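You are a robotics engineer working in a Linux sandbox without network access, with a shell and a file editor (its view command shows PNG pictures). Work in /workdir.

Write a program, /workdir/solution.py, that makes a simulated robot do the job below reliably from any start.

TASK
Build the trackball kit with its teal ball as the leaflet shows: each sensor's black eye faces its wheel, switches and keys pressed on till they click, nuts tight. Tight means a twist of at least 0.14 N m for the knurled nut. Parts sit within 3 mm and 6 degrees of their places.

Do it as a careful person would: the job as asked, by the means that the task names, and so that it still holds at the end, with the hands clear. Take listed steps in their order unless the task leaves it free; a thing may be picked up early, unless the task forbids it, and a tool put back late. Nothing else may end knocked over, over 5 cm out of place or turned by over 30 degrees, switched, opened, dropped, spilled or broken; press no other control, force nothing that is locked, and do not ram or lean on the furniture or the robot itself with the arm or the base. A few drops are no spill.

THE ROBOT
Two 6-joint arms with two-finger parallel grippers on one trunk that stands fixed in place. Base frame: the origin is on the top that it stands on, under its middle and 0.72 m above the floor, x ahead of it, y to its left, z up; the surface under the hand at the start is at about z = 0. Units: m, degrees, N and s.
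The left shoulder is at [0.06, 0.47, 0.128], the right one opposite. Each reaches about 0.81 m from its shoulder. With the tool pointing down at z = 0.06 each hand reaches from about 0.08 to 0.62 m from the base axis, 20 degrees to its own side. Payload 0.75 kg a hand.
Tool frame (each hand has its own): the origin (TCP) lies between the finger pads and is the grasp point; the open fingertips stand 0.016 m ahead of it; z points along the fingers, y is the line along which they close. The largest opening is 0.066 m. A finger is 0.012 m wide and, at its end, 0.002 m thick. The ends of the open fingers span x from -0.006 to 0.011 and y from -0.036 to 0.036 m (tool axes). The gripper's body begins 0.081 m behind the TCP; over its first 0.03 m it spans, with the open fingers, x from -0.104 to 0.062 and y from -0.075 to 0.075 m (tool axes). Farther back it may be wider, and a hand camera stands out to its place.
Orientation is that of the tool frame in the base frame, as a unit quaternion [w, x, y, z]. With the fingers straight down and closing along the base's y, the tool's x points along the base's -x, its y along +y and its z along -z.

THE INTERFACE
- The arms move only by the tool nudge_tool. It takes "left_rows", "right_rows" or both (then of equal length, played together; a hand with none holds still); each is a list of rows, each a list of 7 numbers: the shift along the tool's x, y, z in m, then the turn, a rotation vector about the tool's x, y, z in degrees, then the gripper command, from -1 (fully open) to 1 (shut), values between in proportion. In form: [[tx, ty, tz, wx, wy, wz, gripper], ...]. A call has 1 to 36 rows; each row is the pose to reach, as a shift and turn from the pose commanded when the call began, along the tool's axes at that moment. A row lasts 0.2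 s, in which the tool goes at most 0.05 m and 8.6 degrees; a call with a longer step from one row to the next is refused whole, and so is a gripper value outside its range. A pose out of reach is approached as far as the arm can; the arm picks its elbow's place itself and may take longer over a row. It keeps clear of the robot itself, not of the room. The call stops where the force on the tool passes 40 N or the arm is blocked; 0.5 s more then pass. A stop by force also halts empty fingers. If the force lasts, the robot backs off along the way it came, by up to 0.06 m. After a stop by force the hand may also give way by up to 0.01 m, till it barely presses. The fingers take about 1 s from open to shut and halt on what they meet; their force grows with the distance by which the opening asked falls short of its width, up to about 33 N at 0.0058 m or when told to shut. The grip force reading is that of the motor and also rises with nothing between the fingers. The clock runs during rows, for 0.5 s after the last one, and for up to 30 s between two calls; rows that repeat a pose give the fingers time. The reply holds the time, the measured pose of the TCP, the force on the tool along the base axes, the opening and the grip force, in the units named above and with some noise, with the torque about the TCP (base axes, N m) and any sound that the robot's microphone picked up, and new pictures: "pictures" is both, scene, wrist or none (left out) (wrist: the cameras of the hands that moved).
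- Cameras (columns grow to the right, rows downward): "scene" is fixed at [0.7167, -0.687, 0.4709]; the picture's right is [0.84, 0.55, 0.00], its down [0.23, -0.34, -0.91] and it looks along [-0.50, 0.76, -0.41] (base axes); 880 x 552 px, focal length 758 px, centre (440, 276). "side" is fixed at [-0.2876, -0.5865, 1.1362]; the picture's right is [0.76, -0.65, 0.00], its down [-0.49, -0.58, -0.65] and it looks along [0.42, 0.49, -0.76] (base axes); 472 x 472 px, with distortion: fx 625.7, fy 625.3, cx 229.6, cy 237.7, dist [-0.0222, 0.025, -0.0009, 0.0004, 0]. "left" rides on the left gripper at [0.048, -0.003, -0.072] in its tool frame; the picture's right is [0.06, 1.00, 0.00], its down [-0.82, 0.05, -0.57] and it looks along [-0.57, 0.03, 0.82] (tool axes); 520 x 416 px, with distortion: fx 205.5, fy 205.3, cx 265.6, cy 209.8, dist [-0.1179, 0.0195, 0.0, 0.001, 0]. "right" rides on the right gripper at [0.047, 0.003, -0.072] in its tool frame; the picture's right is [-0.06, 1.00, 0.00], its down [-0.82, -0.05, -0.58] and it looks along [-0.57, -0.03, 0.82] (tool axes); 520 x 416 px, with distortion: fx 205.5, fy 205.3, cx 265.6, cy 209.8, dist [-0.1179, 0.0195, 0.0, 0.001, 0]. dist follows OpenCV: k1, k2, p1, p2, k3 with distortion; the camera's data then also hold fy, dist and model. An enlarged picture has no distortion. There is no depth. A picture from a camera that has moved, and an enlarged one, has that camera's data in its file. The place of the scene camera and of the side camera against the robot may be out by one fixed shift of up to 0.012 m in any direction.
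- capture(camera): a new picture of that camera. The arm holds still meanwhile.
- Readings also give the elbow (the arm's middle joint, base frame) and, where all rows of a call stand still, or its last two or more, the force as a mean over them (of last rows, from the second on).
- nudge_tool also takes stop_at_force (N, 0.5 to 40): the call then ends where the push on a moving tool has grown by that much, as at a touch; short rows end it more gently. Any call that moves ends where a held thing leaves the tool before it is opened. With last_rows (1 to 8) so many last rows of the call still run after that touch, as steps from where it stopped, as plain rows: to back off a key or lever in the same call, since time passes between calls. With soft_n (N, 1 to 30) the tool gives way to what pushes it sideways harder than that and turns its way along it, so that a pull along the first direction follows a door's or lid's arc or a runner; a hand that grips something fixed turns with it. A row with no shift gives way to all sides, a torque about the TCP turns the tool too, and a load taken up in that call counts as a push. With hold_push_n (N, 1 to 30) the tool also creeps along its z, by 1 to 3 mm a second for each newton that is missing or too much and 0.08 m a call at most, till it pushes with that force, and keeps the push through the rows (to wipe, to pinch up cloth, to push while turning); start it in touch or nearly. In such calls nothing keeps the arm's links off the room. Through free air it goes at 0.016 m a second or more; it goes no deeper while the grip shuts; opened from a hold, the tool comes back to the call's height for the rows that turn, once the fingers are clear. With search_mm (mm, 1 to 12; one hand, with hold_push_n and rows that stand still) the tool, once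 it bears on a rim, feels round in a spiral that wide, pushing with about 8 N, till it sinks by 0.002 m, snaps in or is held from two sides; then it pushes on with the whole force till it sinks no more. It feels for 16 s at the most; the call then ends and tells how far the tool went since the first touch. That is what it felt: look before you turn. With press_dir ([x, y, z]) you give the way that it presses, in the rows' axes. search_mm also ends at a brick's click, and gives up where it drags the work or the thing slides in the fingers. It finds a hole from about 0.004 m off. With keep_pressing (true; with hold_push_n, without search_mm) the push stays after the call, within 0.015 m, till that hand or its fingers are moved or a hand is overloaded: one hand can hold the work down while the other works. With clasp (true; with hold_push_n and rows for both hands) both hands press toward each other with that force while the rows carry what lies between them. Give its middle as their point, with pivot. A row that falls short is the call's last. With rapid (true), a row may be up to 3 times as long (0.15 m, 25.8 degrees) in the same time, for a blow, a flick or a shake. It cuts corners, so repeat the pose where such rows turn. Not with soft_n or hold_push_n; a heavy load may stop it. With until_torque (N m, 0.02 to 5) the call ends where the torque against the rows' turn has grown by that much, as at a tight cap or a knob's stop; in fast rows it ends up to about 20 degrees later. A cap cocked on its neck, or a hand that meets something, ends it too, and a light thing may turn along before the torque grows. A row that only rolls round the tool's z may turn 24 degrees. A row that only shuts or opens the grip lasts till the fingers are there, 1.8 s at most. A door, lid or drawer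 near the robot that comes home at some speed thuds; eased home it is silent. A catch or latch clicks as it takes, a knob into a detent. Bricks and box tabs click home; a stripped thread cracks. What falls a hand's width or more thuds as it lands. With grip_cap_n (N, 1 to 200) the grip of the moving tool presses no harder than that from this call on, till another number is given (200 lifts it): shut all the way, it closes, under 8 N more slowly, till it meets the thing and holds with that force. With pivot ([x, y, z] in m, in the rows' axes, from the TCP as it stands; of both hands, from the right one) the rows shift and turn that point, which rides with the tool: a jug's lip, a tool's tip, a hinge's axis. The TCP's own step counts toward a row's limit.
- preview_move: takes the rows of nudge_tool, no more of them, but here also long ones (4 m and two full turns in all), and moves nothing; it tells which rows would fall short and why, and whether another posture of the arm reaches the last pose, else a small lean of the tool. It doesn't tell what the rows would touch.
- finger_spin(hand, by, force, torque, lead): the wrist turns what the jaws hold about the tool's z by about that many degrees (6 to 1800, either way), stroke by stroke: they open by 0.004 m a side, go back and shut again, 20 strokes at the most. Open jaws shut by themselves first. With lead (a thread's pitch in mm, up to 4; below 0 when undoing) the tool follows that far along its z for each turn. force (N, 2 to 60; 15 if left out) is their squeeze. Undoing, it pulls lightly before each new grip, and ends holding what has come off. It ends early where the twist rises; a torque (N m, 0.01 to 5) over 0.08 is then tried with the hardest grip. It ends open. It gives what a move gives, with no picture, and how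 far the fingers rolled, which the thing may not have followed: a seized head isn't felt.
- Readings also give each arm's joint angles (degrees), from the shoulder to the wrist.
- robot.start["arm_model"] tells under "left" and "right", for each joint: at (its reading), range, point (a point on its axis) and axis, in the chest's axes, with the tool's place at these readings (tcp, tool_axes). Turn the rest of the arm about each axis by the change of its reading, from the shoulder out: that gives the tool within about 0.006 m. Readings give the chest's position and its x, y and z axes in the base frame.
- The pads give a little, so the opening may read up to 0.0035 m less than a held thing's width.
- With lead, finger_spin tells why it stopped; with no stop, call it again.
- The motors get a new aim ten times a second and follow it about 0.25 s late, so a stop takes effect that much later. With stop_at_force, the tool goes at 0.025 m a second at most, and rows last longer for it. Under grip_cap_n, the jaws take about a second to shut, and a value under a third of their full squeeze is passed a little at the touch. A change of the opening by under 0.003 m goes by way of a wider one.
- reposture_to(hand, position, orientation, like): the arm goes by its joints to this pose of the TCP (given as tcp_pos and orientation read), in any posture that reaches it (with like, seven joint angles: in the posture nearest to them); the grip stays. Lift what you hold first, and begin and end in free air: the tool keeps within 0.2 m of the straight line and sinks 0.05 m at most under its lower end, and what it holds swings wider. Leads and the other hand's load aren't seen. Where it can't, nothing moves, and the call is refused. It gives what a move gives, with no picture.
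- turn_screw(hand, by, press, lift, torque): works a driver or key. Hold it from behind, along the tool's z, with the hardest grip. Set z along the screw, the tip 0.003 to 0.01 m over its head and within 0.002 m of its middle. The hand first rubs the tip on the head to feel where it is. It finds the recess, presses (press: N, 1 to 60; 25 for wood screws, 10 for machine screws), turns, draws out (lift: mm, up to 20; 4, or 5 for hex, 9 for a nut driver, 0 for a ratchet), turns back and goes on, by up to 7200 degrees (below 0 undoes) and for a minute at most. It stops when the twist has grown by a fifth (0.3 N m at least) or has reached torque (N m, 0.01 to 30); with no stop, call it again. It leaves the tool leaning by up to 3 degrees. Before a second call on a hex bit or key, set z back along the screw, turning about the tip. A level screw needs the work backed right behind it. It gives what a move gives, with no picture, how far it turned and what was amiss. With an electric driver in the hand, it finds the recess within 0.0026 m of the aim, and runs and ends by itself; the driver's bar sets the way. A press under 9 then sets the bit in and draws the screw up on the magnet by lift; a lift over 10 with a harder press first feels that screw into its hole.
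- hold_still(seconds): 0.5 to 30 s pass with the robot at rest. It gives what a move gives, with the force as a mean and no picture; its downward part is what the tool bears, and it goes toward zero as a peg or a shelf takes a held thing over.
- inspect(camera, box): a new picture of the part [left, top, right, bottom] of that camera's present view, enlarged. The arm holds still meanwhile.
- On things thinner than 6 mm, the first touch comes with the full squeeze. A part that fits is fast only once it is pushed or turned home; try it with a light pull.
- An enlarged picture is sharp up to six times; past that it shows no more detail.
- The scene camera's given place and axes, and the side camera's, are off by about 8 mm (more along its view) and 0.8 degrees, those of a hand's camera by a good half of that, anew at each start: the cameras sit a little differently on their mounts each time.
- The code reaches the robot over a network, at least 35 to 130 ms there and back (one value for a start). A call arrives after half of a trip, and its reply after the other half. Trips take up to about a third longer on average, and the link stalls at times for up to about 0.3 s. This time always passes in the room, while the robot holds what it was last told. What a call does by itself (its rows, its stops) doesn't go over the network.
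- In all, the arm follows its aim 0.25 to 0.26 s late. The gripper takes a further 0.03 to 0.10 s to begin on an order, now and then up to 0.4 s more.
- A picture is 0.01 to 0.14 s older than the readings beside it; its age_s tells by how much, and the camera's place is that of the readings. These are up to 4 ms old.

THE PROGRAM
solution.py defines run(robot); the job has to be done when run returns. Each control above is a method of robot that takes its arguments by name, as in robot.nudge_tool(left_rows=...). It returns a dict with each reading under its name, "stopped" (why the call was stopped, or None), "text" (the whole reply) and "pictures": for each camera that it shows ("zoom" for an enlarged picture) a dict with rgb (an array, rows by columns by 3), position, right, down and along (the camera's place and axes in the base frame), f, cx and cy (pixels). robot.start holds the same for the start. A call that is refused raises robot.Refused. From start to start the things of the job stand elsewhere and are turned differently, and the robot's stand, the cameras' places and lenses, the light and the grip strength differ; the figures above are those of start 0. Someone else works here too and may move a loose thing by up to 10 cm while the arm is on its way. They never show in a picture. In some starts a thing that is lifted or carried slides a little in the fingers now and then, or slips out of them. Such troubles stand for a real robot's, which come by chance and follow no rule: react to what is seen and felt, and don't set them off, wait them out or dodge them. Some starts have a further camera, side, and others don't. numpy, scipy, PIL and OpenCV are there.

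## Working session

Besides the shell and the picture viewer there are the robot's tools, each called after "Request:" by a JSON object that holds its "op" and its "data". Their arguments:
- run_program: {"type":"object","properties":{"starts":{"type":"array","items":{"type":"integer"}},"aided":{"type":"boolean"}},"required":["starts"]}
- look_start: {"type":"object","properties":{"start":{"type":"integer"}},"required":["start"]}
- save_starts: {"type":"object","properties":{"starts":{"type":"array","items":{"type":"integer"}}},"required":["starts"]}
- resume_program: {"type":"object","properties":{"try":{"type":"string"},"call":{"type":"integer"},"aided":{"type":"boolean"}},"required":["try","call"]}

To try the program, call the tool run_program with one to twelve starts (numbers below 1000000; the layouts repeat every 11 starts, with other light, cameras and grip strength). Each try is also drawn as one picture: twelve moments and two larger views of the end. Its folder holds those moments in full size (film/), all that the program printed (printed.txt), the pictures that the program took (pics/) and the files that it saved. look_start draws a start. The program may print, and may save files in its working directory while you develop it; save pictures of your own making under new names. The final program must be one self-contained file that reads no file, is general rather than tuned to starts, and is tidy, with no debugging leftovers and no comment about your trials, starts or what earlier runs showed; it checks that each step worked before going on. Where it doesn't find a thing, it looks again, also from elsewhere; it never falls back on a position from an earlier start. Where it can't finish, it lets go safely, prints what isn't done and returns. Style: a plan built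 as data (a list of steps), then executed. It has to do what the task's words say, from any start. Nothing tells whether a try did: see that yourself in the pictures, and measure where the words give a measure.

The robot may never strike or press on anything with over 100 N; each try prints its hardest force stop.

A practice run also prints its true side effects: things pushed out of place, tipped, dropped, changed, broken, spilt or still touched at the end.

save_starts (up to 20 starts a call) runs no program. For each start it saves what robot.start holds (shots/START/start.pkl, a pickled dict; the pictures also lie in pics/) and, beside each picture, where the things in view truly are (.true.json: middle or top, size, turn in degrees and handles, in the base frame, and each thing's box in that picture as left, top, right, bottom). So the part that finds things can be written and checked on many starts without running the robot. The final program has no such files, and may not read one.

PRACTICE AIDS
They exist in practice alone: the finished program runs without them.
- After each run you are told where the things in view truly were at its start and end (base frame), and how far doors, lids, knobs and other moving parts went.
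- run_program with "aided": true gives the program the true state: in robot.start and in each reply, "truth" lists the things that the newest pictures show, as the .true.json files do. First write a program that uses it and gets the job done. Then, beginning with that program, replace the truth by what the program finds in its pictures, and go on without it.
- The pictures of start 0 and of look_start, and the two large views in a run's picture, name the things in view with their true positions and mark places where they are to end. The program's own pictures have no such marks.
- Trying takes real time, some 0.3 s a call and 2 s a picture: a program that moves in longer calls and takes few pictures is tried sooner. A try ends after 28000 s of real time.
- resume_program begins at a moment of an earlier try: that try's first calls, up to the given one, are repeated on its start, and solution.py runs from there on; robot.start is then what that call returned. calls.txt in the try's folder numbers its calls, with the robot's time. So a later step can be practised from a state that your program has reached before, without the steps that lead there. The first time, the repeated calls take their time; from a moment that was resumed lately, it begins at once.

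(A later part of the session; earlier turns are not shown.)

```bash
cd /workdir; cat src/d_arm.py src/e_calibration.py src/f_parts.py
```

```text
# ---------------------------------------------------------------- the arms

DOWN = spin(y=180)
JOINTS = [0, 1, 3, 4, 5, 6]
BIG_JOINTS = np.array([1, 1, 1, 0, 0, 0])
FULL_OPENING = 66.0
FRICTION = np.radians([0.28, 0.5, 0.38, 0.15, 0.1, 0.35])  # lag of each joint behind its aim
SAG = np.radians([0, 0.21, 0.17, 0.1, 0.1, 0]) / 100  # under the arm's weight, for a millimetre of lever
TOUCH = 11.0  # N; more than the joints' friction shows as in free air
STIFFNESS = 1000 * np.array([43.0, 265, 227, 10, 37, 10])  # N mm for a radian


class Setback(Exception):
    """Something went wrong that another attempt may mend."""


def camera_pose(picture):
    axes = np.array([picture["right"], picture["down"], picture["along"]]).T
    return frame(Rotation.from_matrix(axes).as_matrix(), 1000 * np.asarray(picture["position"]))


class Linkage:
    """Kinematics of one arm: waist, shoulder, elbow and a wrist of roll, pitch and roll."""

    def __init__(self, start, side):
        model = start["arm_model"][side]
        points = 1000 * np.array(model["point"])[JOINTS]
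        mirror = -model["axis"][0][2]
        self.signs = np.array([mirror, 1, 1, mirror, 1, mirror])
        self.limits = np.radians(model["range"])[JOINTS]
        self.shoulder = points[1] + np.round(1000 * np.array(start["chest position"]))
        self.upper, self.fore = length(points[2] - points[1]), length(points[4] - points[2])
        self.hand = length(1000 * np.array(model["tcp"]) - points[4])
        outward, _, upward = carry(spin(z=mirror * model["at"][0]), points[2] - points[1])
        self.crook = np.arctan2(outward, upward) - np.radians(model["at"][1])

    def pose(self, angles):
        waist, shoulder, elbow, twist, pitch, roll = np.degrees(angles)
        lean = angles[1] + self.crook
        return (shift(*self.shoulder) @ spin(z=-waist)
                @ shift(self.upper * np.sin(lean), 0, self.upper * np.cos(lean))
                @ spin(y=shoulder + elbow) @ shift(z=self.fore)
                @ spin(z=-twist) @ spin(y=pitch) @ spin(z=-roll) @ shift(z=self.hand))

    def rates(self, angles):
        """The tool's twist for a turn of each joint."""
        here = self.pose(angles)
        return np.array([twist_between(here, self.pose(angles + 1e-4 * one)) for one in np.eye(6)]).T / 1e-4

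    def sag(self, angles):
        return SAG * self.rates(angles)[2]

    def solve(self, poses):
        """Joint angles, elbow up, for one tool pose or a stack of them."""
        x, y, z = np.moveaxis(poses[..., :3, 3] - self.hand * poses[..., :3, 2] - self.shoulder, -1, 0)
        bearing, radius = np.arctan2(y, x), np.hypot(x, y)
        bend = np.arccos(np.clip((radius ** 2 + z ** 2 - self.upper ** 2 - self.fore ** 2)
                                 / (2 * self.upper * self.fore), -1, 1))
        lean = np.arctan2(radius, z) - np.arctan2(self.fore * np.sin(bend), self.upper + self.fore * np.cos(bend))
        forearm = Rotation.from_euler("ZY", np.stack([bearing, lean + bend], -1)).as_matrix()
        wrist = np.swapaxes(forearm, -1, -2) @ poses[..., :3, :3]
        return np.stack([-bearing, lean - self.crook, bend + self.crook,
                         -np.arctan2(wrist[..., 1, 2], wrist[..., 0, 2]),
                         np.arccos(np.clip(wrist[..., 2, 2], -1, 1)),
                         -np.arctan2(wrist[..., 2, 1], -wrist[..., 2, 0])], -1)

    def leeway(self, angles):
        """Degrees left before a joint's limit, the straight wrist or, counting half, the stretched elbow."""
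        low = np.maximum(self.limits[:, 0], np.radians([-180, -180, 22, -180, 8, -180]))
        high = np.minimum(self.limits[:, 1], np.radians([180, 180, 160, 180, 180, 180]))
        return np.degrees(np.minimum((angles - low) * [1, 1, 0.5, 1, 1, 1], high - angles).min(-1))

    def between(self, start, end, parts):
        """Tool poses on the way: straight, but bowed round the shoulder, and turned by the joints."""
        first, last = self.solve(start), self.solve(end)
        nearest = min(300.0, *(length((pose[:3, 3] - self.shoulder)[:2]) for pose in (start, end)))
        poses = []
        for part in parts:
            place = (1 - part) * start[:3, 3] + part * end[:3, 3] - self.shoulder
            place[:2] *= max(1.0, nearest / length(place[:2]))
            jointwise = self.pose((1 - part) * first + part * last)
            straight = frame(jointwise, place + self.shoulder)
            poses.append(straight if self.leeway(self.solve(straight)) > -2 else jointwise)
        return np.array(poses)


class Arm:
    """One arm, moved by true poses: the offsets, sag and friction of its joints are allowed for."""

    def __init__(self, robot, side):
        self.robot, self.side, self.sign = robot, side, 1 if side == "left" else -1
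        self.links = Linkage(robot.start, side)
        self.offsets = np.zeros(6)  # true joint angles less the readings
        self.stand = np.zeros(3)  # the shoulder's true place less its given one
        self.friction = FRICTION.copy()
        self.grip = -1.0
        self.heard = ""
        self.read(robot.start)
        self.lead = self.links.sag(self.angles)  # the motors' aims less the readings
        self.lens = robot.start["pictures"][side]
        self.mount = inverse(self.pose) @ camera_pose(self.lens)
        self.table_tone = None

    def read(self, reply):
        self.reply = reply
        self.heard += reply.get("heard") or ""
        w, x, y, z = reply[self.side + "_orientation"]
        self.angles = self.links.solve(frame(Rotation.from_quat([x, y, z, w]).as_matrix(),
                                             1000 * np.array(reply[self.side + "_tcp_pos"])))
        self.width = 1000 * reply[self.side + "_gripper_width"]
        return reply

    def pose_at(self, angles):
        return shift(*self.stand) @ self.links.pose(angles + self.offsets)

    @property
    def pose(self):
        return self.pose_at(self.angles)

    def angles_for(self, poses):
        return self.links.solve(shift(*-self.stand) @ poses) - self.offsets

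    def leeway(self, poses):
        return self.links.leeway(self.angles_for(poses))

    def send(self, aims, **options):
        """Play joint aims as rows; what the joints fail to follow is kept as their lead."""
        start, steps = inverse(self.links.pose(self.angles + self.lead)), []
        for first, second in itertools.pairwise((self.angles + self.lead, *aims)):
            stride = twist_between(self.links.pose(first), self.links.pose(second))
            count = int(max(length(stride[:3]) / 44, np.degrees(length(stride[3:])) / 7.6)) + 1
            steps += [start @ self.links.pose(aim) for aim in np.linspace(first, second, count + 1)[1:]]
        return self.play([np.r_[step[:3, 3] / 1000, np.degrees(rotvec(step))] for step in steps], aims[-1], **options)

    def play(self, rows, last_aim, **options):
        rows = [np.r_[row, self.grip].tolist() for row in rows]
        self.read(self.robot.nudge_tool(**{self.side + "_rows": rows}, **options))
        self.lead = self.links.sag(self.angles) if self.reply["stopped"] else last_aim - self.angles
        return self.reply

    def roll(self, turn, pace=23.0, **options):
        """Turn the last joint alone, clockwise as seen from behind the hand."""
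        rows = [(0, 0, 0, 0, 0, part) for part in np.linspace(0, turn, int(abs(turn) / pace) + 2)[1:]]
        return self.play(rows, self.angles + self.lead - np.radians([0, 0, 0, 0, 0, turn]), **options)

    def roll_freely(self, angle):
        """Bring the last joint to an angle with nothing in the fingers, which tells its lead."""
        turn = np.degrees(self.angles[5]) - angle
        if not self.roll(turn)["stopped"] and abs(turn) > 2:
            self.lead[5] = -0.7 * np.sign(turn) * FRICTION[5]

    def inch(self):
        """Roll on by a few degrees; give the twist that the wrist then works against."""
        self.play([(0, 0, 0, 0, 0, 3)] * 4, self.angles + self.lead - np.radians([0, 0, 0, 0, 0, 3]))
        return -np.dot(self.reply[self.side + "_ft_torque"], self.pose[:3, 2])

    def drive(self, poses, rest=False, push=0.0, free=True):
        """Lead the tool through poses, a row apart, pressing down with push newtons.

        With rest the motors end unstrained, so that the arm does not creep on.
        In free air, what the joints miss corrects the estimate of their friction.
        """
        goals = self.angles_for(np.asarray(poses))
        sense = np.clip((goals - np.vstack([[self.angles] * 3, goals])[:-3]) / np.radians(0.07), -1, 1)
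        aims = goals + self.friction * sense
        if push:
            aims -= push * self.links.rates(self.angles)[2] / STIFFNESS
        if rest:
            aims = np.vstack([aims, aims[-1], goals[-1]])
        aims += [self.links.sag(aim) for aim in aims]
        for part in np.array_split(aims, len(aims) // 31 + 1):
            if self.send(part)["stopped"]:
                raise Setback(self.reply["stopped"])
        if free:
            miss = np.clip(goals[-1] - self.angles, -0.01, 0.01) * (np.abs(sense[-1]) == 1)
            self.friction = np.clip(self.friction + 0.2 * miss * sense[-1], 0.3 * FRICTION, FRICTION + 0.004)
            self.lead = self.lead - 0.35 * miss

    def move(self, *targets, pace=26.0):
        """Go through the target poses, easing in and out, and come to rest."""
        poses = []
        for start, end in itertools.pairwise((self.pose, *targets)):
            sample = self.links.between(start, end, np.linspace(0, 1, 9))
            steps = np.array([twist_between(a, b) for a, b in itertools.pairwise(sample)])
            travel, turning = (8 * np.linalg.norm(part, axis=1).max() for part in np.hsplit(steps, 2))
            rows = max(travel / pace, np.degrees(turning) / 5.2)
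            parts = np.linspace(0, 1, int(rows) + 3 * (rows > 0.01))[1:]
            poses += list(self.links.between(start, end, parts - 0.07 * np.sin(2 * np.pi * parts)))
        if poses:
            self.drive(poses, rest=True)

    def steer(self, target, drop, point, **options):
        """Sink by drop, with the wrist alone keeping a point of the tool over its place in target."""
        here = self.pose
        target = shift(z=here[2, 3] - drop - target[2, 3]) @ target
        pivot = carry(target, point)
        planned, present = (carry(pose, [0, 0, -self.links.hand]) for pose in (target, here))
        swing = frame(rotation(np.cross(unit(planned - pivot), unit(present - [0, 0, drop] - pivot))))
        self.drive([shift(*pivot) @ swing @ shift(*-pivot) @ target], **options)
        return here[2, 3] - self.pose[2, 3]

    def lower(self, target, point=TIPS):
        """Come straight down onto a pose in free air, in ever shorter steps."""
        for count in range(16):
            *aside, height = carry(self.pose, point) - carry(target, point)
            if height < 0.7 and (length(aside) < 0.6 + 0.1 * count or height < -1.2):
                break
            self.steer(target, np.clip(height, 0, np.clip(0.45 * height, 2.5, 10)), point)
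            if self.reply[self.side + "_force"][2] > TOUCH:
                break

    def relax(self, keep=-0.3):
        """Take the strain off the motors, but for a share of the joints' friction."""
        sag = self.links.sag(self.angles)
        self.send([self.angles + sag + keep * np.clip(self.lead - sag, -self.friction, self.friction) * BIG_JOINTS])

    def set_opening(self, width, **options):
        self.grip = 1 - 2 * np.clip(width / FULL_OPENING, 0, 1)
        self.send([self.angles + self.lead], **options)

    def framed(self, view):
        """The view with its camera and the fingers where the present calibration puts them."""
        tool = self.pose_at(view.angles)
        return view.placed(tool @ self.mount, finger_shape(view.width).only_solids().at(tool))

    def snap(self, box):
        reply = self.robot.inspect(camera=self.side, box=[int(edge) for edge in box])
        self.heard += reply.get("heard") or ""
        return self.framed(View(reply["pictures"]["zoom"], self))

    def look(self, point, radius):
        """An enlarged picture of the space within radius of a point."""
        x, y, depth = carry(inverse(self.pose @ self.mount), point)
        flat = (np.array([x, y]) + radius * np.array([[-1.25, 0], [0, -1], [1.25, 0], [0, 1]])) / depth
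        squared = np.minimum((flat ** 2).sum(1, keepdims=True), 3.0)
        k1, k2 = self.lens["dist"][:2]
        pixels = flat * (1 + k1 * squared + k2 * squared ** 2) * self.lens["f"] + [self.lens["cx"], self.lens["cy"]]
        whole = np.array(self.lens["rgb"].shape[1::-1])
        half = whole / 2 * np.clip((np.ptp(pixels, axis=0) / whole).max(), 1 / 6, 1)
        middle = np.clip(pixels.mean(0), half, whole - half)
        return self.snap(np.r_[middle - half, middle + half])


# ---------------------------------------------------------------- calibration

MOUNT_SPREAD = spread(4, 4, 6, 0.3, 0.3, 0.3)
ARM_SPREAD = np.r_[np.radians([1, 1, 1, 3, 2, 5]), 4, 4, 3]  # joint offsets, then the stand's
SIGHTING_NOISE = spread(0.2, 0.2, 0.3, 0.08, 0.08, 0.08)
WELL_SEEN = 0.45  # the least quality of a fit to calibrate by


def fit_fingers(arm, views):
    """Where the fingers truly are in the frame that the camera's given place takes for the tool's."""
    sights = [(view.placed(arm.mount), finger_shape(view.width), Shape()) for view in views]
    view, shape, _ = sights[len(sights) // 2]
    guesses = [slide(view, shape, shift(*depth * arm.mount[:3, 2]), 90, level=False)[1]
               for depth in range(-12, 13, 4)]
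    return max((refine(sights, guess, MOUNT_SPREAD, prior=np.eye(4), blurs=(10, 6, 3, 1.6, 1.1))
                for guess in guesses), key=lambda fit: fit.quality)


def whitener(information, noise):
    covariance = np.linalg.inv(information) + np.diag(noise ** 2)
    return np.linalg.cholesky(np.linalg.inv(covariance)).T


def adjust_arms(arms, sightings, base):
    """Set the joint offsets and camera mounts that make all sightings of the base agree; give its pose."""
    seen = [(view, inverse(view.camera) @ fit.pose, whitener(fit.information + 1e-3 * np.eye(6), SIGHTING_NOISE))
            for view, fit in sightings]

    def unpack(values):
        for arm, own in zip(arms, values[3:].reshape(-1, 15)):
            arm.offsets, arm.stand = own[:6], own[6:9]
            arm.mount = inverse(displaced(np.eye(4), own[9:])) @ arm.finger_mount
        return displaced(base, np.r_[values[:2], 0, 0, 0, values[2]])

    def misfit(values):
        pose = unpack(values)
        errors = [np.r_[own[:9] / ARM_SPREAD, arm.finger_weight @ own[9:]]
                  for arm, own in zip(arms, values[3:].reshape(-1, 15))]
        for view, in_camera, weight in seen:
            camera = view.arm.pose_at(view.angles) @ view.arm.mount
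            errors.append(weight @ twist_between(pose, camera @ in_camera))
        return np.concatenate(errors)

    values = np.concatenate([np.zeros(3)] + [np.r_[arm.offsets, arm.stand, np.zeros(6)] for arm in arms])
    for tolerance in (1000, 30, 5, 2.5, 2.5, 2.5):
        errors = misfit(values)
        trust = (1 + (errors / tolerance) ** 2) ** -0.5
        rates = np.array([misfit(values + 1e-5 * one) - errors for one in np.eye(len(values))]) / 1e-5
        values = values - np.linalg.lstsq((rates * trust).T, errors * trust, rcond=None)[0]
    return unpack(values)


def set_mount(arm, views):
    """Correct the camera's place on the hand from views of the fingers."""
    fit = fit_fingers(arm, views)
    NOTE("mount", fit.quality)
    if fit.quality < WELL_SEEN:
        raise Setback(f"the {arm.side} camera does not see its fingers well")
    arm.mount = arm.finger_mount = inverse(fit.pose) @ arm.mount
    arm.finger_weight = whitener(fit.information + np.diag(MOUNT_SPREAD ** -2.0), SIGHTING_NOISE / 2)


# ---------------------------------------------------------------- the parts and the plan

UPRIGHT, UPSIDE_DOWN, ON_SIDE = np.eye(4), spin(x=180), spin(x=90)


def pinch(contact, width, beyond=3.0, pad=PAD, leans=range(0, 360, 15)):
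    """Holds that close along the contact frame's y, from all round it, with the tips beyond its origin."""
    return [(contact @ spin(z=turn) @ spin(y=lean) @ DOWN @ shift(-pad, 0, beyond - FINGERTIP), width)
            for turn in (0, 180) for lean in leans]


class Kind:
    """A sort of thing: its shape, the paint it is spotted by, its holds and its ways of lying.

    It looks the same after a turn of 360 / fold degrees about z; with axle, after any turn about x.
    With by_paint, nothing but its paints tells it from another kind or from itself turned round.
    """

    def __init__(self, name, shape, cue, holds=(), rests=(UPRIGHT,), steady=1, fold=1, axle=False, by_paint=False):
        self.name, self.shape, self.cue = name, shape, cue
        self.fold, self.axle, self.by_paint = fold, axle, by_paint
        self.grips = np.array([grip for grip, _ in holds])
        self.widths = np.array([width for _, width in holds])
        corners = shape.corners()
        self.hull = corners[ConvexHull(corners).vertices]
        self.middle = (corners.min(0) + corners.max(0)) / 2
        self.radius = np.linalg.norm(corners - self.middle, axis=1).max()
        self.rests = [shift(z=-carry(rest, corners)[:, 2].min()) @ rest for rest in rests]
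        self.steady_rests = self.rests[:steady]
        self.symmetries = np.array([spin(z=360 * k / fold) @ spin(x=roll) for k in range(fold)
                                    for roll in range(0, 360, 15 if axle else 360)])


def switch_kind(paint):
    return Kind(paint + " switch", switch_shape(paint), paint, pinch(shift(z=10.5), 14, 2.5), fold=4,
                rests=(UPRIGHT, ON_SIDE, spin(x=121)), steady=2, by_paint=True)


def cap_kind(paint):
    return Kind(paint + " key", cap_shape(paint), paint, pinch(shift(z=8), 26), fold=4,
                rests=(UPRIGHT, ON_SIDE), steady=2, by_paint=True)


DRUM_HOLDS = pinch(shift(z=3.5), 12, 6.1, leans=range(-45, 46, 15))  # centred between the tops of the forks
BASES = Kind("base", BASE, "blue")
RACKS = Kind("rack", RACK, "blue")
SENSORS = Kind("sensor", SENSOR, "green",
               pinch(shift(z=20.5) @ spin(z=90), 15) + pinch(shift(z=21.5), 18) + pinch(shift(z=8), 18),
               rests=(UPRIGHT, spin(y=90), spin(y=-90), UPSIDE_DOWN, spin(y=68), spin(y=-68),
                      ON_SIDE, spin(x=-90)), steady=3, by_paint=True)
ROLLERS = Kind("slotted roller", ROLLER, "busy", DRUM_HOLDS, rests=(spin(y=-12), spin(y=90)), axle=True)
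IDLERS = Kind("idler", IDLER, "red", DRUM_HOLDS, fold=2, axle=True)
BOARDS = Kind("switch board", BOARD, "green",
              pinch(shift(0, 9, 9.5), 14) + pinch(shift(0, 9, 9.5) @ spin(z=90), 12))
PLATES = Kind("top plate", PLATE, "yellow", pinch(shift(0, 36.7, 7), 20.6), fold=2)
NUTS = Kind("nut", NUT, "busy", pinch(shift(z=9), 22, pad=0), fold=16,
            rests=(UPRIGHT, ON_SIDE, UPSIDE_DOWN), steady=2)
RINGS = Kind("ring", RING, "orange", pinch(shift(0, 34.2, 6), 7.6, 2.0), fold=24)
BALLS = Kind("teal ball", BALL, "teal", pinch(UPRIGHT, 52, 2.5), fold=24, by_paint=True)
RESTS = Kind("wrist rest", REST, "cork", pinch(shift(z=12), 38, pad=-6), fold=2,
             rests=(UPRIGHT, ON_SIDE, UPSIDE_DOWN), steady=2)
RACKED = ((ROLLERS, shift(0, -40, RACK_AXLE)), (ROLLERS, shift(0, 0, RACK_AXLE)), (IDLERS, shift(0, 40, RACK_AXLE)))


@dataclass(eq=False)
class Step:
    """Bring a part to its seat in the kit's frame.

    It first meets the kit at entry above the seat, and is let go at drop above it.
    The hand leans by steepest degrees at most. Seated, it may look higher than it is by up to slack.
    """
    name: str
    kind: Kind
    seat: np.ndarray
    entry: float
    drop: float = 0.0
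    slack: float = 5.0
    steepest: float = 35.0
    finish: str = ""


SENSOR_SEAT, ROLLER_SEAT, SWITCH_SEAT, CAP_SEAT, PLATE_TOP, BALL_SEAT = 15.8, 34.7, 23.3, 37.3, 58.0, 55.7
THREAD = 4.3  # how far a nut is screwed down from where it first rests on its post
NUT_START = PLATE_TOP + THREAD
PLAN = [
    Step("first sensor", SENSORS, ROLLER_LINES[0] @ shift(42, 0, SENSOR_SEAT), entry=14, steepest=50),
    Step("second sensor", SENSORS, ROLLER_LINES[1] @ shift(42, 0, SENSOR_SEAT), entry=14, steepest=50),
    Step("first roller", ROLLERS, ROLLER_LINES[0] @ shift(z=ROLLER_SEAT), entry=11),
    Step("second roller", ROLLERS, ROLLER_LINES[1] @ shift(z=ROLLER_SEAT), entry=11),
    Step("idler", IDLERS, IDLER_LINE @ shift(z=ROLLER_SEAT), entry=11),
    Step("switch board", BOARDS, shift(0, KEY_ROW, BOARD_SEAT + 0.5), entry=9),
    Step("red switch", switch_kind("red"), shift(-KEY_SPACING, KEY_ROW, SWITCH_SEAT), entry=6, finish="click"),
    Step("yellow switch", switch_kind("yellow"), shift(KEY_SPACING, KEY_ROW, SWITCH_SEAT), entry=6, finish="click"),
    Step("red key", cap_kind("red"), shift(-KEY_SPACING, KEY_ROW, CAP_SEAT), entry=8, finish="click"),
    Step("yellow key", cap_kind("yellow"), shift(KEY_SPACING, KEY_ROW, CAP_SEAT), entry=8, finish="click"),
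    Step("top plate", PLATES, shift(z=PLATE_TOP - 10), entry=26),
    Step("first nut", NUTS, shift(-POST_SPACING, 0, NUT_START), entry=11, slack=6.5, steepest=5, finish="tighten"),
    Step("second nut", NUTS, shift(POST_SPACING, 0, NUT_START), entry=11, slack=6.5, steepest=5, finish="tighten"),
    Step("ring", RINGS, shift(z=PLATE_TOP), entry=6, drop=2.3, slack=3),
    Step("ball", BALLS, shift(z=BALL_SEAT), entry=22, drop=19.5, slack=9),
    Step("wrist rest", RESTS, shift(0, REST_ROW, BASE_TOP + 0.5), entry=11, slack=10),
]
```

```bash
cd /workdir; cat src/g_finding.py src/h_scout.py
```

```text
# ---------------------------------------------------------------- recognising things

TABLE_TONE = np.float32([0, 0.085, 0.26])
ANY_HUE, ANY = (-90, 270), (-9, 9)
GLARE = ((84, 125), (0.12, 0.75), (0.1, 9))  # warm paints in the sun, where red and green run into the camera's limit
PAINTS = {  # ranges of hue, of vividness, and of lightness against the table; gloss makes a paint pale
    "red": [((0, 46), (0.38, 9), ANY), ((-15, 30), (0.22, 9), (0.1, 9))],
    "orange": [((50, 70), (0.62, 9), ANY), ((70, 84), (0.5, 9), (0, 9)), GLARE],
    "yellow": [((73, 100), (0.5, 9), ANY), GLARE],
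    "green": [((120, 191), (0.17, 9), ANY)],
    "teal": [((185, 217), (0.25, 9), ANY)],
    "blue": [((212, 255), (0.25, 9), ANY)],
    "cork": [((52, 69), (0.34, 0.66), (-0.2, 9))],
    "tan": [((52, 88), (0.18, 0.7), ANY), GLARE],
    "wood": [((30, 72), (0.2, 0.7), ANY), GLARE],
    "walnut": [((-90, 65), ANY, (-9, 0.1)), (ANY_HUE, (0, 0.25), ANY)],
    "steel": [(ANY_HUE, (0, 0.33), ANY)],
    "black": [(ANY_HUE, (0, 0.25), (-9, -0.3))],
    "white": [(ANY_HUE, (0, 0.25), (-0.3, 9))],
}
SHARPNESS = {"faint": 0.016, "busy": 0.025, "sharp": 0.036}
FLAT_PAINTS = ("slate", "wood", "walnut")  # of broad faces that other things may lie on


@dataclass(eq=False)
class Thing:
    kind: Kind
    pose: np.ndarray
    likeness: float = 0.0  # by edges and paints
    quality: float = 0.0  # by edges alone

    @property
    def shape(self):
        return self.kind.shape.at(self.pose)

    @property
    def middle(self):
        return carry(self.pose, self.kind.middle)


def disc(radius):
    return cv2.getStructuringElement(cv2.MORPH_ELLIPSE, (2 * radius + 1, 2 * radius + 1))


@functools.lru_cache(maxsize=1)
def colours(photo, table_tone):
    """Hue, vividness and lightness, with the colour cast taken out by the table's known tone."""
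    light, a, b = cv2.split(cv2.GaussianBlur(tones(photo), (0, 0), 0.8) + (TABLE_TONE - np.float32(table_tone)))
    return (np.degrees(np.arctan2(b, a)) + 90) % 360 - 90, np.hypot(a, b), light


def paint_mask(view, paint):
    """Where the picture has that paint, or edges of that sharpness in any colour."""
    if paint in SHARPNESS:
        detail = ((tones(view.photo) - cv2.GaussianBlur(tones(view.photo), (0, 0), 1.3)) ** 2).sum(2)
        return cv2.GaussianBlur(detail, (0, 0), 1.2) > SHARPNESS[paint] ** 2
    values = colours(view.photo, tuple(view.arm.table_tone))
    return np.any([np.all([(low <= value) & (value < high) for value, (low, high) in zip(values, ranges)], axis=0)
                   for ranges in PAINTS[paint]], axis=0)


def paint_agreement(view, shape, blockers):
    """The share of the shape's paints that the picture has in the right places; glare counts little against it."""
    outline = view.project(shape.corners())
    pixels = np.stack(np.meshgrid(*np.linspace(outline.min(0), outline.max(0), 40).T), -1).reshape(-1, 2)
    pixels = pixels[view.shows(pixels)]
    _, which = (shape + blockers + view.fingers).first_hit(view.eye, view.rays(pixels))
    _, vividness, lightness = colours(view.photo, tuple(view.arm.table_tone))
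    shares, weights = [0.9], [0.01]
    for paint in {solid[3] for solid in shape.solids} & set(PAINTS):
        own = np.isin(which, [k for k, solid in enumerate(shape.solids) if solid[3] == paint])
        if own.any():
            places = tuple(np.int32(pixels[own]).T[::-1])
            agrees, glares = paint_mask(view, paint)[places], (lightness[places] > 0.1) & (vividness[places] < 0.5)
            shares.append(np.average(agrees, weights=np.where(glares & ~agrees, 0.15, 1)))
            weights.append(np.sqrt(own.sum()))
    return float(np.average(shares, weights=weights))


def judge(view, kind, fit, blockers, odds=1.0):
    """Weigh a fit by its paints, the less so the better its edges, unless only paint tells the kind."""
    if fit.samples <= 30:
        return Thing(kind, fit.pose, 0.0, fit.quality)
    agreement = paint_agreement(view, kind.shape.at(fit.pose), blockers)
    if not kind.by_paint:
        agreement += (1 - agreement) * np.clip(1.5 * (fit.all_round - 0.45), 0, 1)
    return Thing(kind, fit.pose, odds * fit.all_round * agreement, fit.quality)


def level_under(spot, shape):
    """The height of the broad face, or else of the table, that lies under a spot."""
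    return max([0.0] + [corners[:, 2].max() for corners, normals, limits, paint in shape.solids if paint in FLAT_PAINTS
                        and (normals @ np.r_[spot[:2], corners[:, 2].mean()] < limits).all()])


def recognise(view, kind, spot, reach, blockers):
    """The thing that lies within reach of the spot in the way that edges and paints speak for most."""
    scale = view.focal / length(spot - view.eye)
    cell = int(np.clip(kind.radius * scale / 20, 3, 8))
    level, things = level_under(spot, blockers), []
    for rest in kind.rests:
        period = 360 / kind.fold if abs(rest[2, 2]) > 0.999 else 360
        guesses = []
        for yaw in np.arange(0, period, min(10, period / 3)):
            pose = shift(z=level) @ spin(z=yaw) @ rest
            middle = carry(pose, kind.middle)
            pose = shift(*(view.on_level(view.project(spot), middle[2]) - middle)) @ pose
            guesses.append(slide(view, kind.shape, pose, reach * scale, cell=cell))
        for _, pose in sorted(guesses, key=lambda guess: -guess[0])[:4]:
            if reach > 30:
                _, pose = slide(view, kind.shape, pose, 25 * scale, cell=cell)
            fit = refine([(view, kind.shape, blockers)], pose, spread(10, 10, 5, 1, 1, 10),
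                         blurs=(1.3 * cell, 3, 1.6, 1.1))
            in_sight = fit.samples / (len(edge_samples(view, kind.shape.at(fit.pose), Shape())[0]) + 1)
            odds = min(1.0, 1.6 * in_sight) * (1.0 if rest is kind.rests[0] else 0.8)
            things.append(judge(view, kind, fit, blockers, odds))
    return max(things, key=lambda thing: thing.likeness)


# ---------------------------------------------------------------- what is known of the table

MAP_CORNER, MAP_SIZE = np.array([-150, -750]), (1000, 1500)  # maps have a cell for each millimetre
TRUNK = rod(50, 0, 45, "fixed") + rod(30, 0, 115, "fixed") + prism(span(-140, 20, -20, 20), 0, 400, "fixed")
ARM_FOOT = rod(112, 0, 40, "fixed") + rod(75, 0, 170, "fixed")
WINDOWSILL = prism(span(682, 840, -740, 740), 170, 205, "fixed")


def cells(points):
    return np.clip(np.round(points[..., :2] - MAP_CORNER), 0, np.array(MAP_SIZE) - 1).astype(np.int32)


def silhouette(view, solids):
    mask = np.zeros(view.size[::-1], np.uint8)
    for corners, *_ in solids:
        if carry(inverse(view.camera), corners)[:, 2].min() > 1:
            cv2.fillConvexPoly(mask, cv2.convexHull(np.int32(np.round(view.project(corners)))), 1)
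    return mask


def unexplained(views, paint, known):
    """A map of where the views have a paint that the known solids do not account for."""
    chart = np.zeros(MAP_SIZE[::-1], np.uint8)
    for view in views:
        flat = silhouette(view, [solid for solid in known.solids if solid[3] in FLAT_PAINTS])
        others = silhouette(view, [solid for solid in (known + view.fingers).solids if solid[3] not in FLAT_PAINTS])
        covered = cv2.dilate(others | (flat - cv2.erode(flat, disc(16))), disc(7))
        corners = np.float32([[0, 0], [1, 0], [1, 1], [0, 1]] * view.size)
        warp = cv2.getPerspectiveTransform(corners, np.float32(view.on_level(corners, 12)[:, :2] - MAP_CORNER))
        mask = np.uint8(paint_mask(view, paint) & (covered == 0))
        chart |= cv2.warpPerspective(mask, warp, MAP_SIZE, flags=cv2.INTER_NEAREST)
    return chart


def patches(chart, gap):
    """The middle and radius of each patch of a map, gaps up to twice gap being bridged."""
    outlines, _ = cv2.findContours(cv2.dilate(chart, disc(gap)), cv2.RETR_LIST, cv2.CHAIN_APPROX_SIMPLE)
    circles = [cv2.minEnclosingCircle(outline) for outline in outlines if cv2.contourArea(outline, True) < 0]
    return [(np.r_[middle + MAP_CORNER, 12], radius - gap) for middle, radius in circles]


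class Bench:
    """The kit as far as it is built, the loose things, and the heights of all that is unknown."""

    def __init__(self, arms):
        self.fixtures = TRUNK + WINDOWSILL + join(ARM_FOOT.at(shift(*arm.links.shoulder[:2])) for arm in arms)
        self.base = None
        self.kit = BASE
        self.loose = []
        self.lost = []  # things to look for near their last places
        self.mistakes = []  # sightings that a closer look did not bear out
        self.clutter = np.zeros(MAP_SIZE[::-1], np.float32)

    def shape(self, without=None):
        kit = Shape() if self.base is None else self.kit.at(self.base)
        things = join(thing.shape for thing in self.loose if thing is not without)
        return (self.fixtures + kit + things).only_solids()

    def around(self, spot, without=None):
        """The solids near a spot."""
        return Shape((), [solid for solid in self.shape(without).solids if solid[3] != "fixed"
                          and length(np.clip(spot, solid[0].min(0), solid[0].max(0)) - spot) < 70])

    def discard(self, thing):
        if thing in self.loose:
            self.loose.remove(thing)
            self.lost.append(thing)
            self.mistakes.append(thing)

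    def refuted(self, thing):
        return sum(other.kind is thing.kind and length(other.middle - thing.middle) < 12 for other in self.mistakes) > 1

    def chart_clutter(self, views):
        """Take what the views leave unexplained for heaps, the higher the broader they are."""
        busy = cv2.morphologyEx(unexplained(views, "sharp", self.shape()), cv2.MORPH_CLOSE, disc(3))
        _, labels, stats, _ = cv2.connectedComponentsWithStats(busy)
        busy[(stats[:, cv2.CC_STAT_AREA] < 150)[labels]] = 0
        heaps = cv2.morphologyEx(busy, cv2.MORPH_CLOSE, disc(25))
        self.clutter = heaps * np.minimum(22 + 2 * cv2.distanceTransform(heaps, cv2.DIST_L2, 3), 300)


# ---------------------------------------------------------------- looking over the table

LANE_X, LANE_Z = 300.0, 200.0
STATIONS = {"left": (470, 335, 200, 70), "right": (-420, -275, -130)}
VANTAGES = ((0, 0), (50, -60), (-50, 40))  # successive sweeps are shifted ahead and outward by these
CALIBRATION_VIEWS = ((-90, 120, 0), (-45, 190, 12), (0, 100, 15), (45, 170, -8), (90, 110, 8), (135, 130, 0))
NEARBY = 160.0
RECOGNISED, SURE = 0.25, 0.36  # the least likeness of a find, and of one that ends the search


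def on_table(spot):
    return 0 < spot[0] < 680 and abs(spot[1]) < 570


class Scout:
    """Finds things with the hand cameras, from a lane high above the table."""

    def __init__(self, arms, bench):
        self.arms, self.bench = arms, bench
        self.views, self.near = [], None
        self.vantages = itertools.cycle(VANTAGES)

    def station(self, arm, y, x=LANE_X):
        """The pose over the lane at y that is nearest to x."""
        poses = [shift(place, y, LANE_Z) @ spin(z=90 * arm.sign) @ DOWN
                 for place in np.linspace(np.clip(x, LANE_X - 100, LANE_X + 100), LANE_X, 6)]
        return next((pose for pose in poses if arm.leeway(pose) > 10), poses[-1])

    def enter_lane(self, arm, y, x=LANE_X):
        target = self.station(arm, y, x)
        if np.abs(twist_between(arm.pose, target) / spread(25, 25, 25, 10, 10, 10)).max() > 1:
            rise = max(0.0, 140 - arm.pose[2, 3])
            arm.move(*([shift(z=rise) @ arm.pose] if rise else []), target)

    def make_way(self, for_arm=None):
        for arm in self.arms:
            if arm is not for_arm:
                self.enter_lane(arm, STATIONS[arm.side][0])

    def sweep(self, near=None):
        """Take pictures of the whole table or the part near a spot, from other places than the last time."""
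        self.views, self.near, (ahead, outward) = [], near, next(self.vantages)
        for arm in self.arms:
            views = []
            for y in np.add(STATIONS[arm.side], arm.sign * outward):
                if near is None or abs(y - near[1]) < NEARBY:
                    self.make_way(arm)
                    arm.grip = -1.0
                    self.enter_lane(arm, y, LANE_X + ahead)
                    views += [arm.snap([left, 0, left + 250, 200]) for left in (30, 250)]
            if near is None:
                arm.table_tone = np.median([tones(view.photo)[:330:4, ::4].copy() for view in views], axis=(0, 1, 2))
            self.views += views

    def close_ups(self, leads):
        """An enlarged picture for each lead of a spot and its radius."""
        pictures = {}
        for index in sorted(range(len(leads)), key=lambda k: leads[k][0][1]):
            spot, radius = leads[index][:2]
            arm = self.arms[0 if spot[1] > 0 else 1]
            self.make_way(arm)
            self.enter_lane(arm, spot[1] + arm.sign * 35, spot[0])
            pictures[index] = arm.look(spot, radius + 20)
        return [pictures[index] for index in range(len(leads))]

    def search(self, wanted, cue=None):
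        """Sightings of the wanted kinds, the best first, from leads in the last sweep by their paints or the cue."""
        views, known = [view.arm.framed(view) for view in self.views], self.bench.shape()
        leads = []
        for paint in sorted({cue or kind.cue for kind in wanted}):
            for spot, radius in patches(unexplained(views, paint, known), 22 if paint == "blue" else 3):
                kinds = [kind for kind in dict.fromkeys(wanted)
                         if paint == (cue or kind.cue) and 0.3 * kind.radius < radius < 1.3 * kind.radius + 15]
                if kinds and on_table(spot) and (self.near is None or length((spot - self.near)[:2]) < NEARBY):
                    leads.append((spot, max(radius, *(kind.radius for kind in kinds)), kinds, radius))
        sightings = []
        for view, (spot, _, kinds, radius) in sorted(zip(self.close_ups(leads), leads), key=lambda x: -x[1][1]):
            near = [thing.shape for thing in sightings if length(thing.middle - spot) < 70]
            blockers = self.bench.around(spot) + join(near).only_solids()
            found = [recognise(view, kind, spot, 10 + abs(kind.radius - radius), blockers) for kind in kinds]
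            NOTE("lead", spot, radius, [(t.kind.name, t.likeness, t.pose) for t in found], view.call)
            thing = max(found, key=lambda thing: thing.likeness)
            if thing.likeness > RECOGNISED and on_table(thing.middle) and not self.bench.refuted(thing):
                sink = thing.shape.corners()[:, 2].min() - level_under(thing.middle, blockers)
                ray = thing.middle - view.eye
                thing.pose = shift(*-sink * ray / ray[2]) @ thing.pose
                sightings.append(thing)
        return sorted(sightings, key=lambda thing: -thing.likeness)

    def accept(self, sightings, wanted, least):
        for thing in sorted(sightings, key=lambda thing: -thing.likeness):
            twin = any(other.kind is thing.kind and length(other.middle - thing.middle) < thing.kind.radius
                       for other in self.bench.loose)
            if thing.likeness > least and thing.kind in self.missing(wanted) and not twin:
                self.bench.loose.append(thing)

    def missing(self, wanted):
        wanted = list(wanted)
        for thing in self.bench.loose:
            if thing.kind in wanted:
                wanted.remove(thing.kind)
        return wanted

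    def take_stock(self, wanted):
        """Find the wanted kinds anew in the last sweep, beginning with those on the rack."""
        self.bench.loose = []
        for rack in self.search([RACKS])[:1]:
            racked = [Thing(kind, rack.pose @ place) for kind, place in RACKED if kind in wanted]
            self.bench.loose.append(rack)
            for thing, view in zip(racked, self.close_ups([(thing.middle, thing.kind.radius) for thing in racked])):
                blockers = rack.shape.only_solids()
                fit = track(view, thing.kind.shape, thing.pose, spread(3, 3, 2, 1, 1, 2), blockers)
                thing = judge(view, thing.kind, fit, blockers)
                NOTE("racked", thing.kind.name, thing.likeness)
                if thing.likeness > RECOGNISED:
                    self.bench.loose.append(thing)
        self.add_missing(wanted)
        self.bench.chart_clutter([view.arm.framed(view) for view in self.views])

    def add_missing(self, wanted):
        """Look for what is missing by its paint, then by its edges; a doubtful find will do for the first kind only."""
        sightings = self.search([kind for kind in self.missing(wanted) if kind.cue in PAINTS])
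        self.accept(sightings, wanted, SURE)
        for cue in ("busy", "faint"):
            sightings += self.search(self.missing(wanted), cue)
            self.accept(sightings, wanted, SURE)
        self.accept(sightings, wanted[:1], RECOGNISED)

    def locate(self, wanted):
        """See to it that the first of the wanted kinds is known: look where things were lost, then everywhere."""
        while self.bench.lost:
            thing = self.bench.lost.pop()
            self.sweep(thing.middle)
            self.add_missing([kind for kind in wanted if kind is thing.kind])
        if self.missing(wanted[:1]):
            self.follow_base()
            self.sweep()
            self.take_stock(wanted)
            NOTE('loose',[(t.kind.name,t.likeness,t.pose) for t in self.bench.loose])

    def find_base(self):
        self.bench.base = None
        for _ in range(2):
            self.sweep()
            for thing in self.search([BASES]):
                self.bench.base = levelled(thing.pose)
                return
        raise Setback("the base was not found")

    def follow_base(self):
        """Find the kit, as far as it is built, in the neighbourhood of its last place."""
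        kind = Kind("kit", self.bench.kit, "blue")
        for reach in (130, 20):
            spot = carry(self.bench.base, kind.middle)
            [view] = self.close_ups([(spot, kind.radius + reach)])
            thing = recognise(view, kind, spot, reach, Shape())
            NOTE("info", "follow", thing.likeness, twist_between(self.bench.base, thing.pose))
            if thing.likeness > RECOGNISED:
                self.bench.base = levelled(thing.pose)

    def calibrate(self):
        """Learn each camera's place from the fingers, and each arm's offsets from views of the base."""
        for arm in self.arms:
            self.enter_lane(arm, arm.sign * 400)
        for arm in self.arms:
            views = []
            for opening in (6, 30, FULL_OPENING):
                arm.set_opening(opening)
                views.append(arm.snap([170, 120, 370, 280]))
            set_mount(arm, views)
        self.find_base()
        views = []
        for arm in self.arms:
            self.make_way(arm)
            spot = carry(self.bench.base, [0, -25, 20])
            outward = spot - arm.links.shoulder
            bearing = spin(z=np.degrees(np.arctan2(outward[1], outward[0])))
            for roll, distance, lean in CALIBRATION_VIEWS:
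                for extra in range(0, 40, 5):
                    target = (shift(*spot) @ bearing @ spin(y=-lean - extra) @ spin(z=arm.sign * roll) @ DOWN
                              @ shift(-25, 0, -distance))
                    if arm.leeway(target) > 8:
                        arm.move(target)
                        views.append(arm.look(spot, 95))
                        break
        for deviation in (spread(20, 20, 10, 3, 3, 4), spread(4, 4, 4, 1, 1, 1)):
            placed = [view.arm.framed(view) for view in views]
            fits = [track(view, BASE, self.bench.base, deviation) for view in placed]
            fits = [refine([(view, BASE, Shape())], fit.pose, spread(20, 20, 20, 5, 5, 5), blurs=(1.6, 1.1))
                    for view, fit in zip(placed, fits)]
            sightings = [(view, fit) for view, fit in zip(placed, fits) if fit.quality > WELL_SEEN]
            if any(sum(view.arm is arm for view, _ in sightings) < 2 for arm in self.arms):
                raise Setback("the base was not seen well enough to calibrate the arms")
            self.bench.base = adjust_arms(self.arms, sightings, self.bench.base)
            NOTE("calib", [fit.quality for fit in fits], self.bench.base, [(a.offsets, a.stand, a.mount, a.table_tone) for a in self.arms], [twist_between(self.bench.base, v.arm.framed(v).camera @ inverse(v.camera) @ f.pose) for v, f in sightings], [v.call for v in views])
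```

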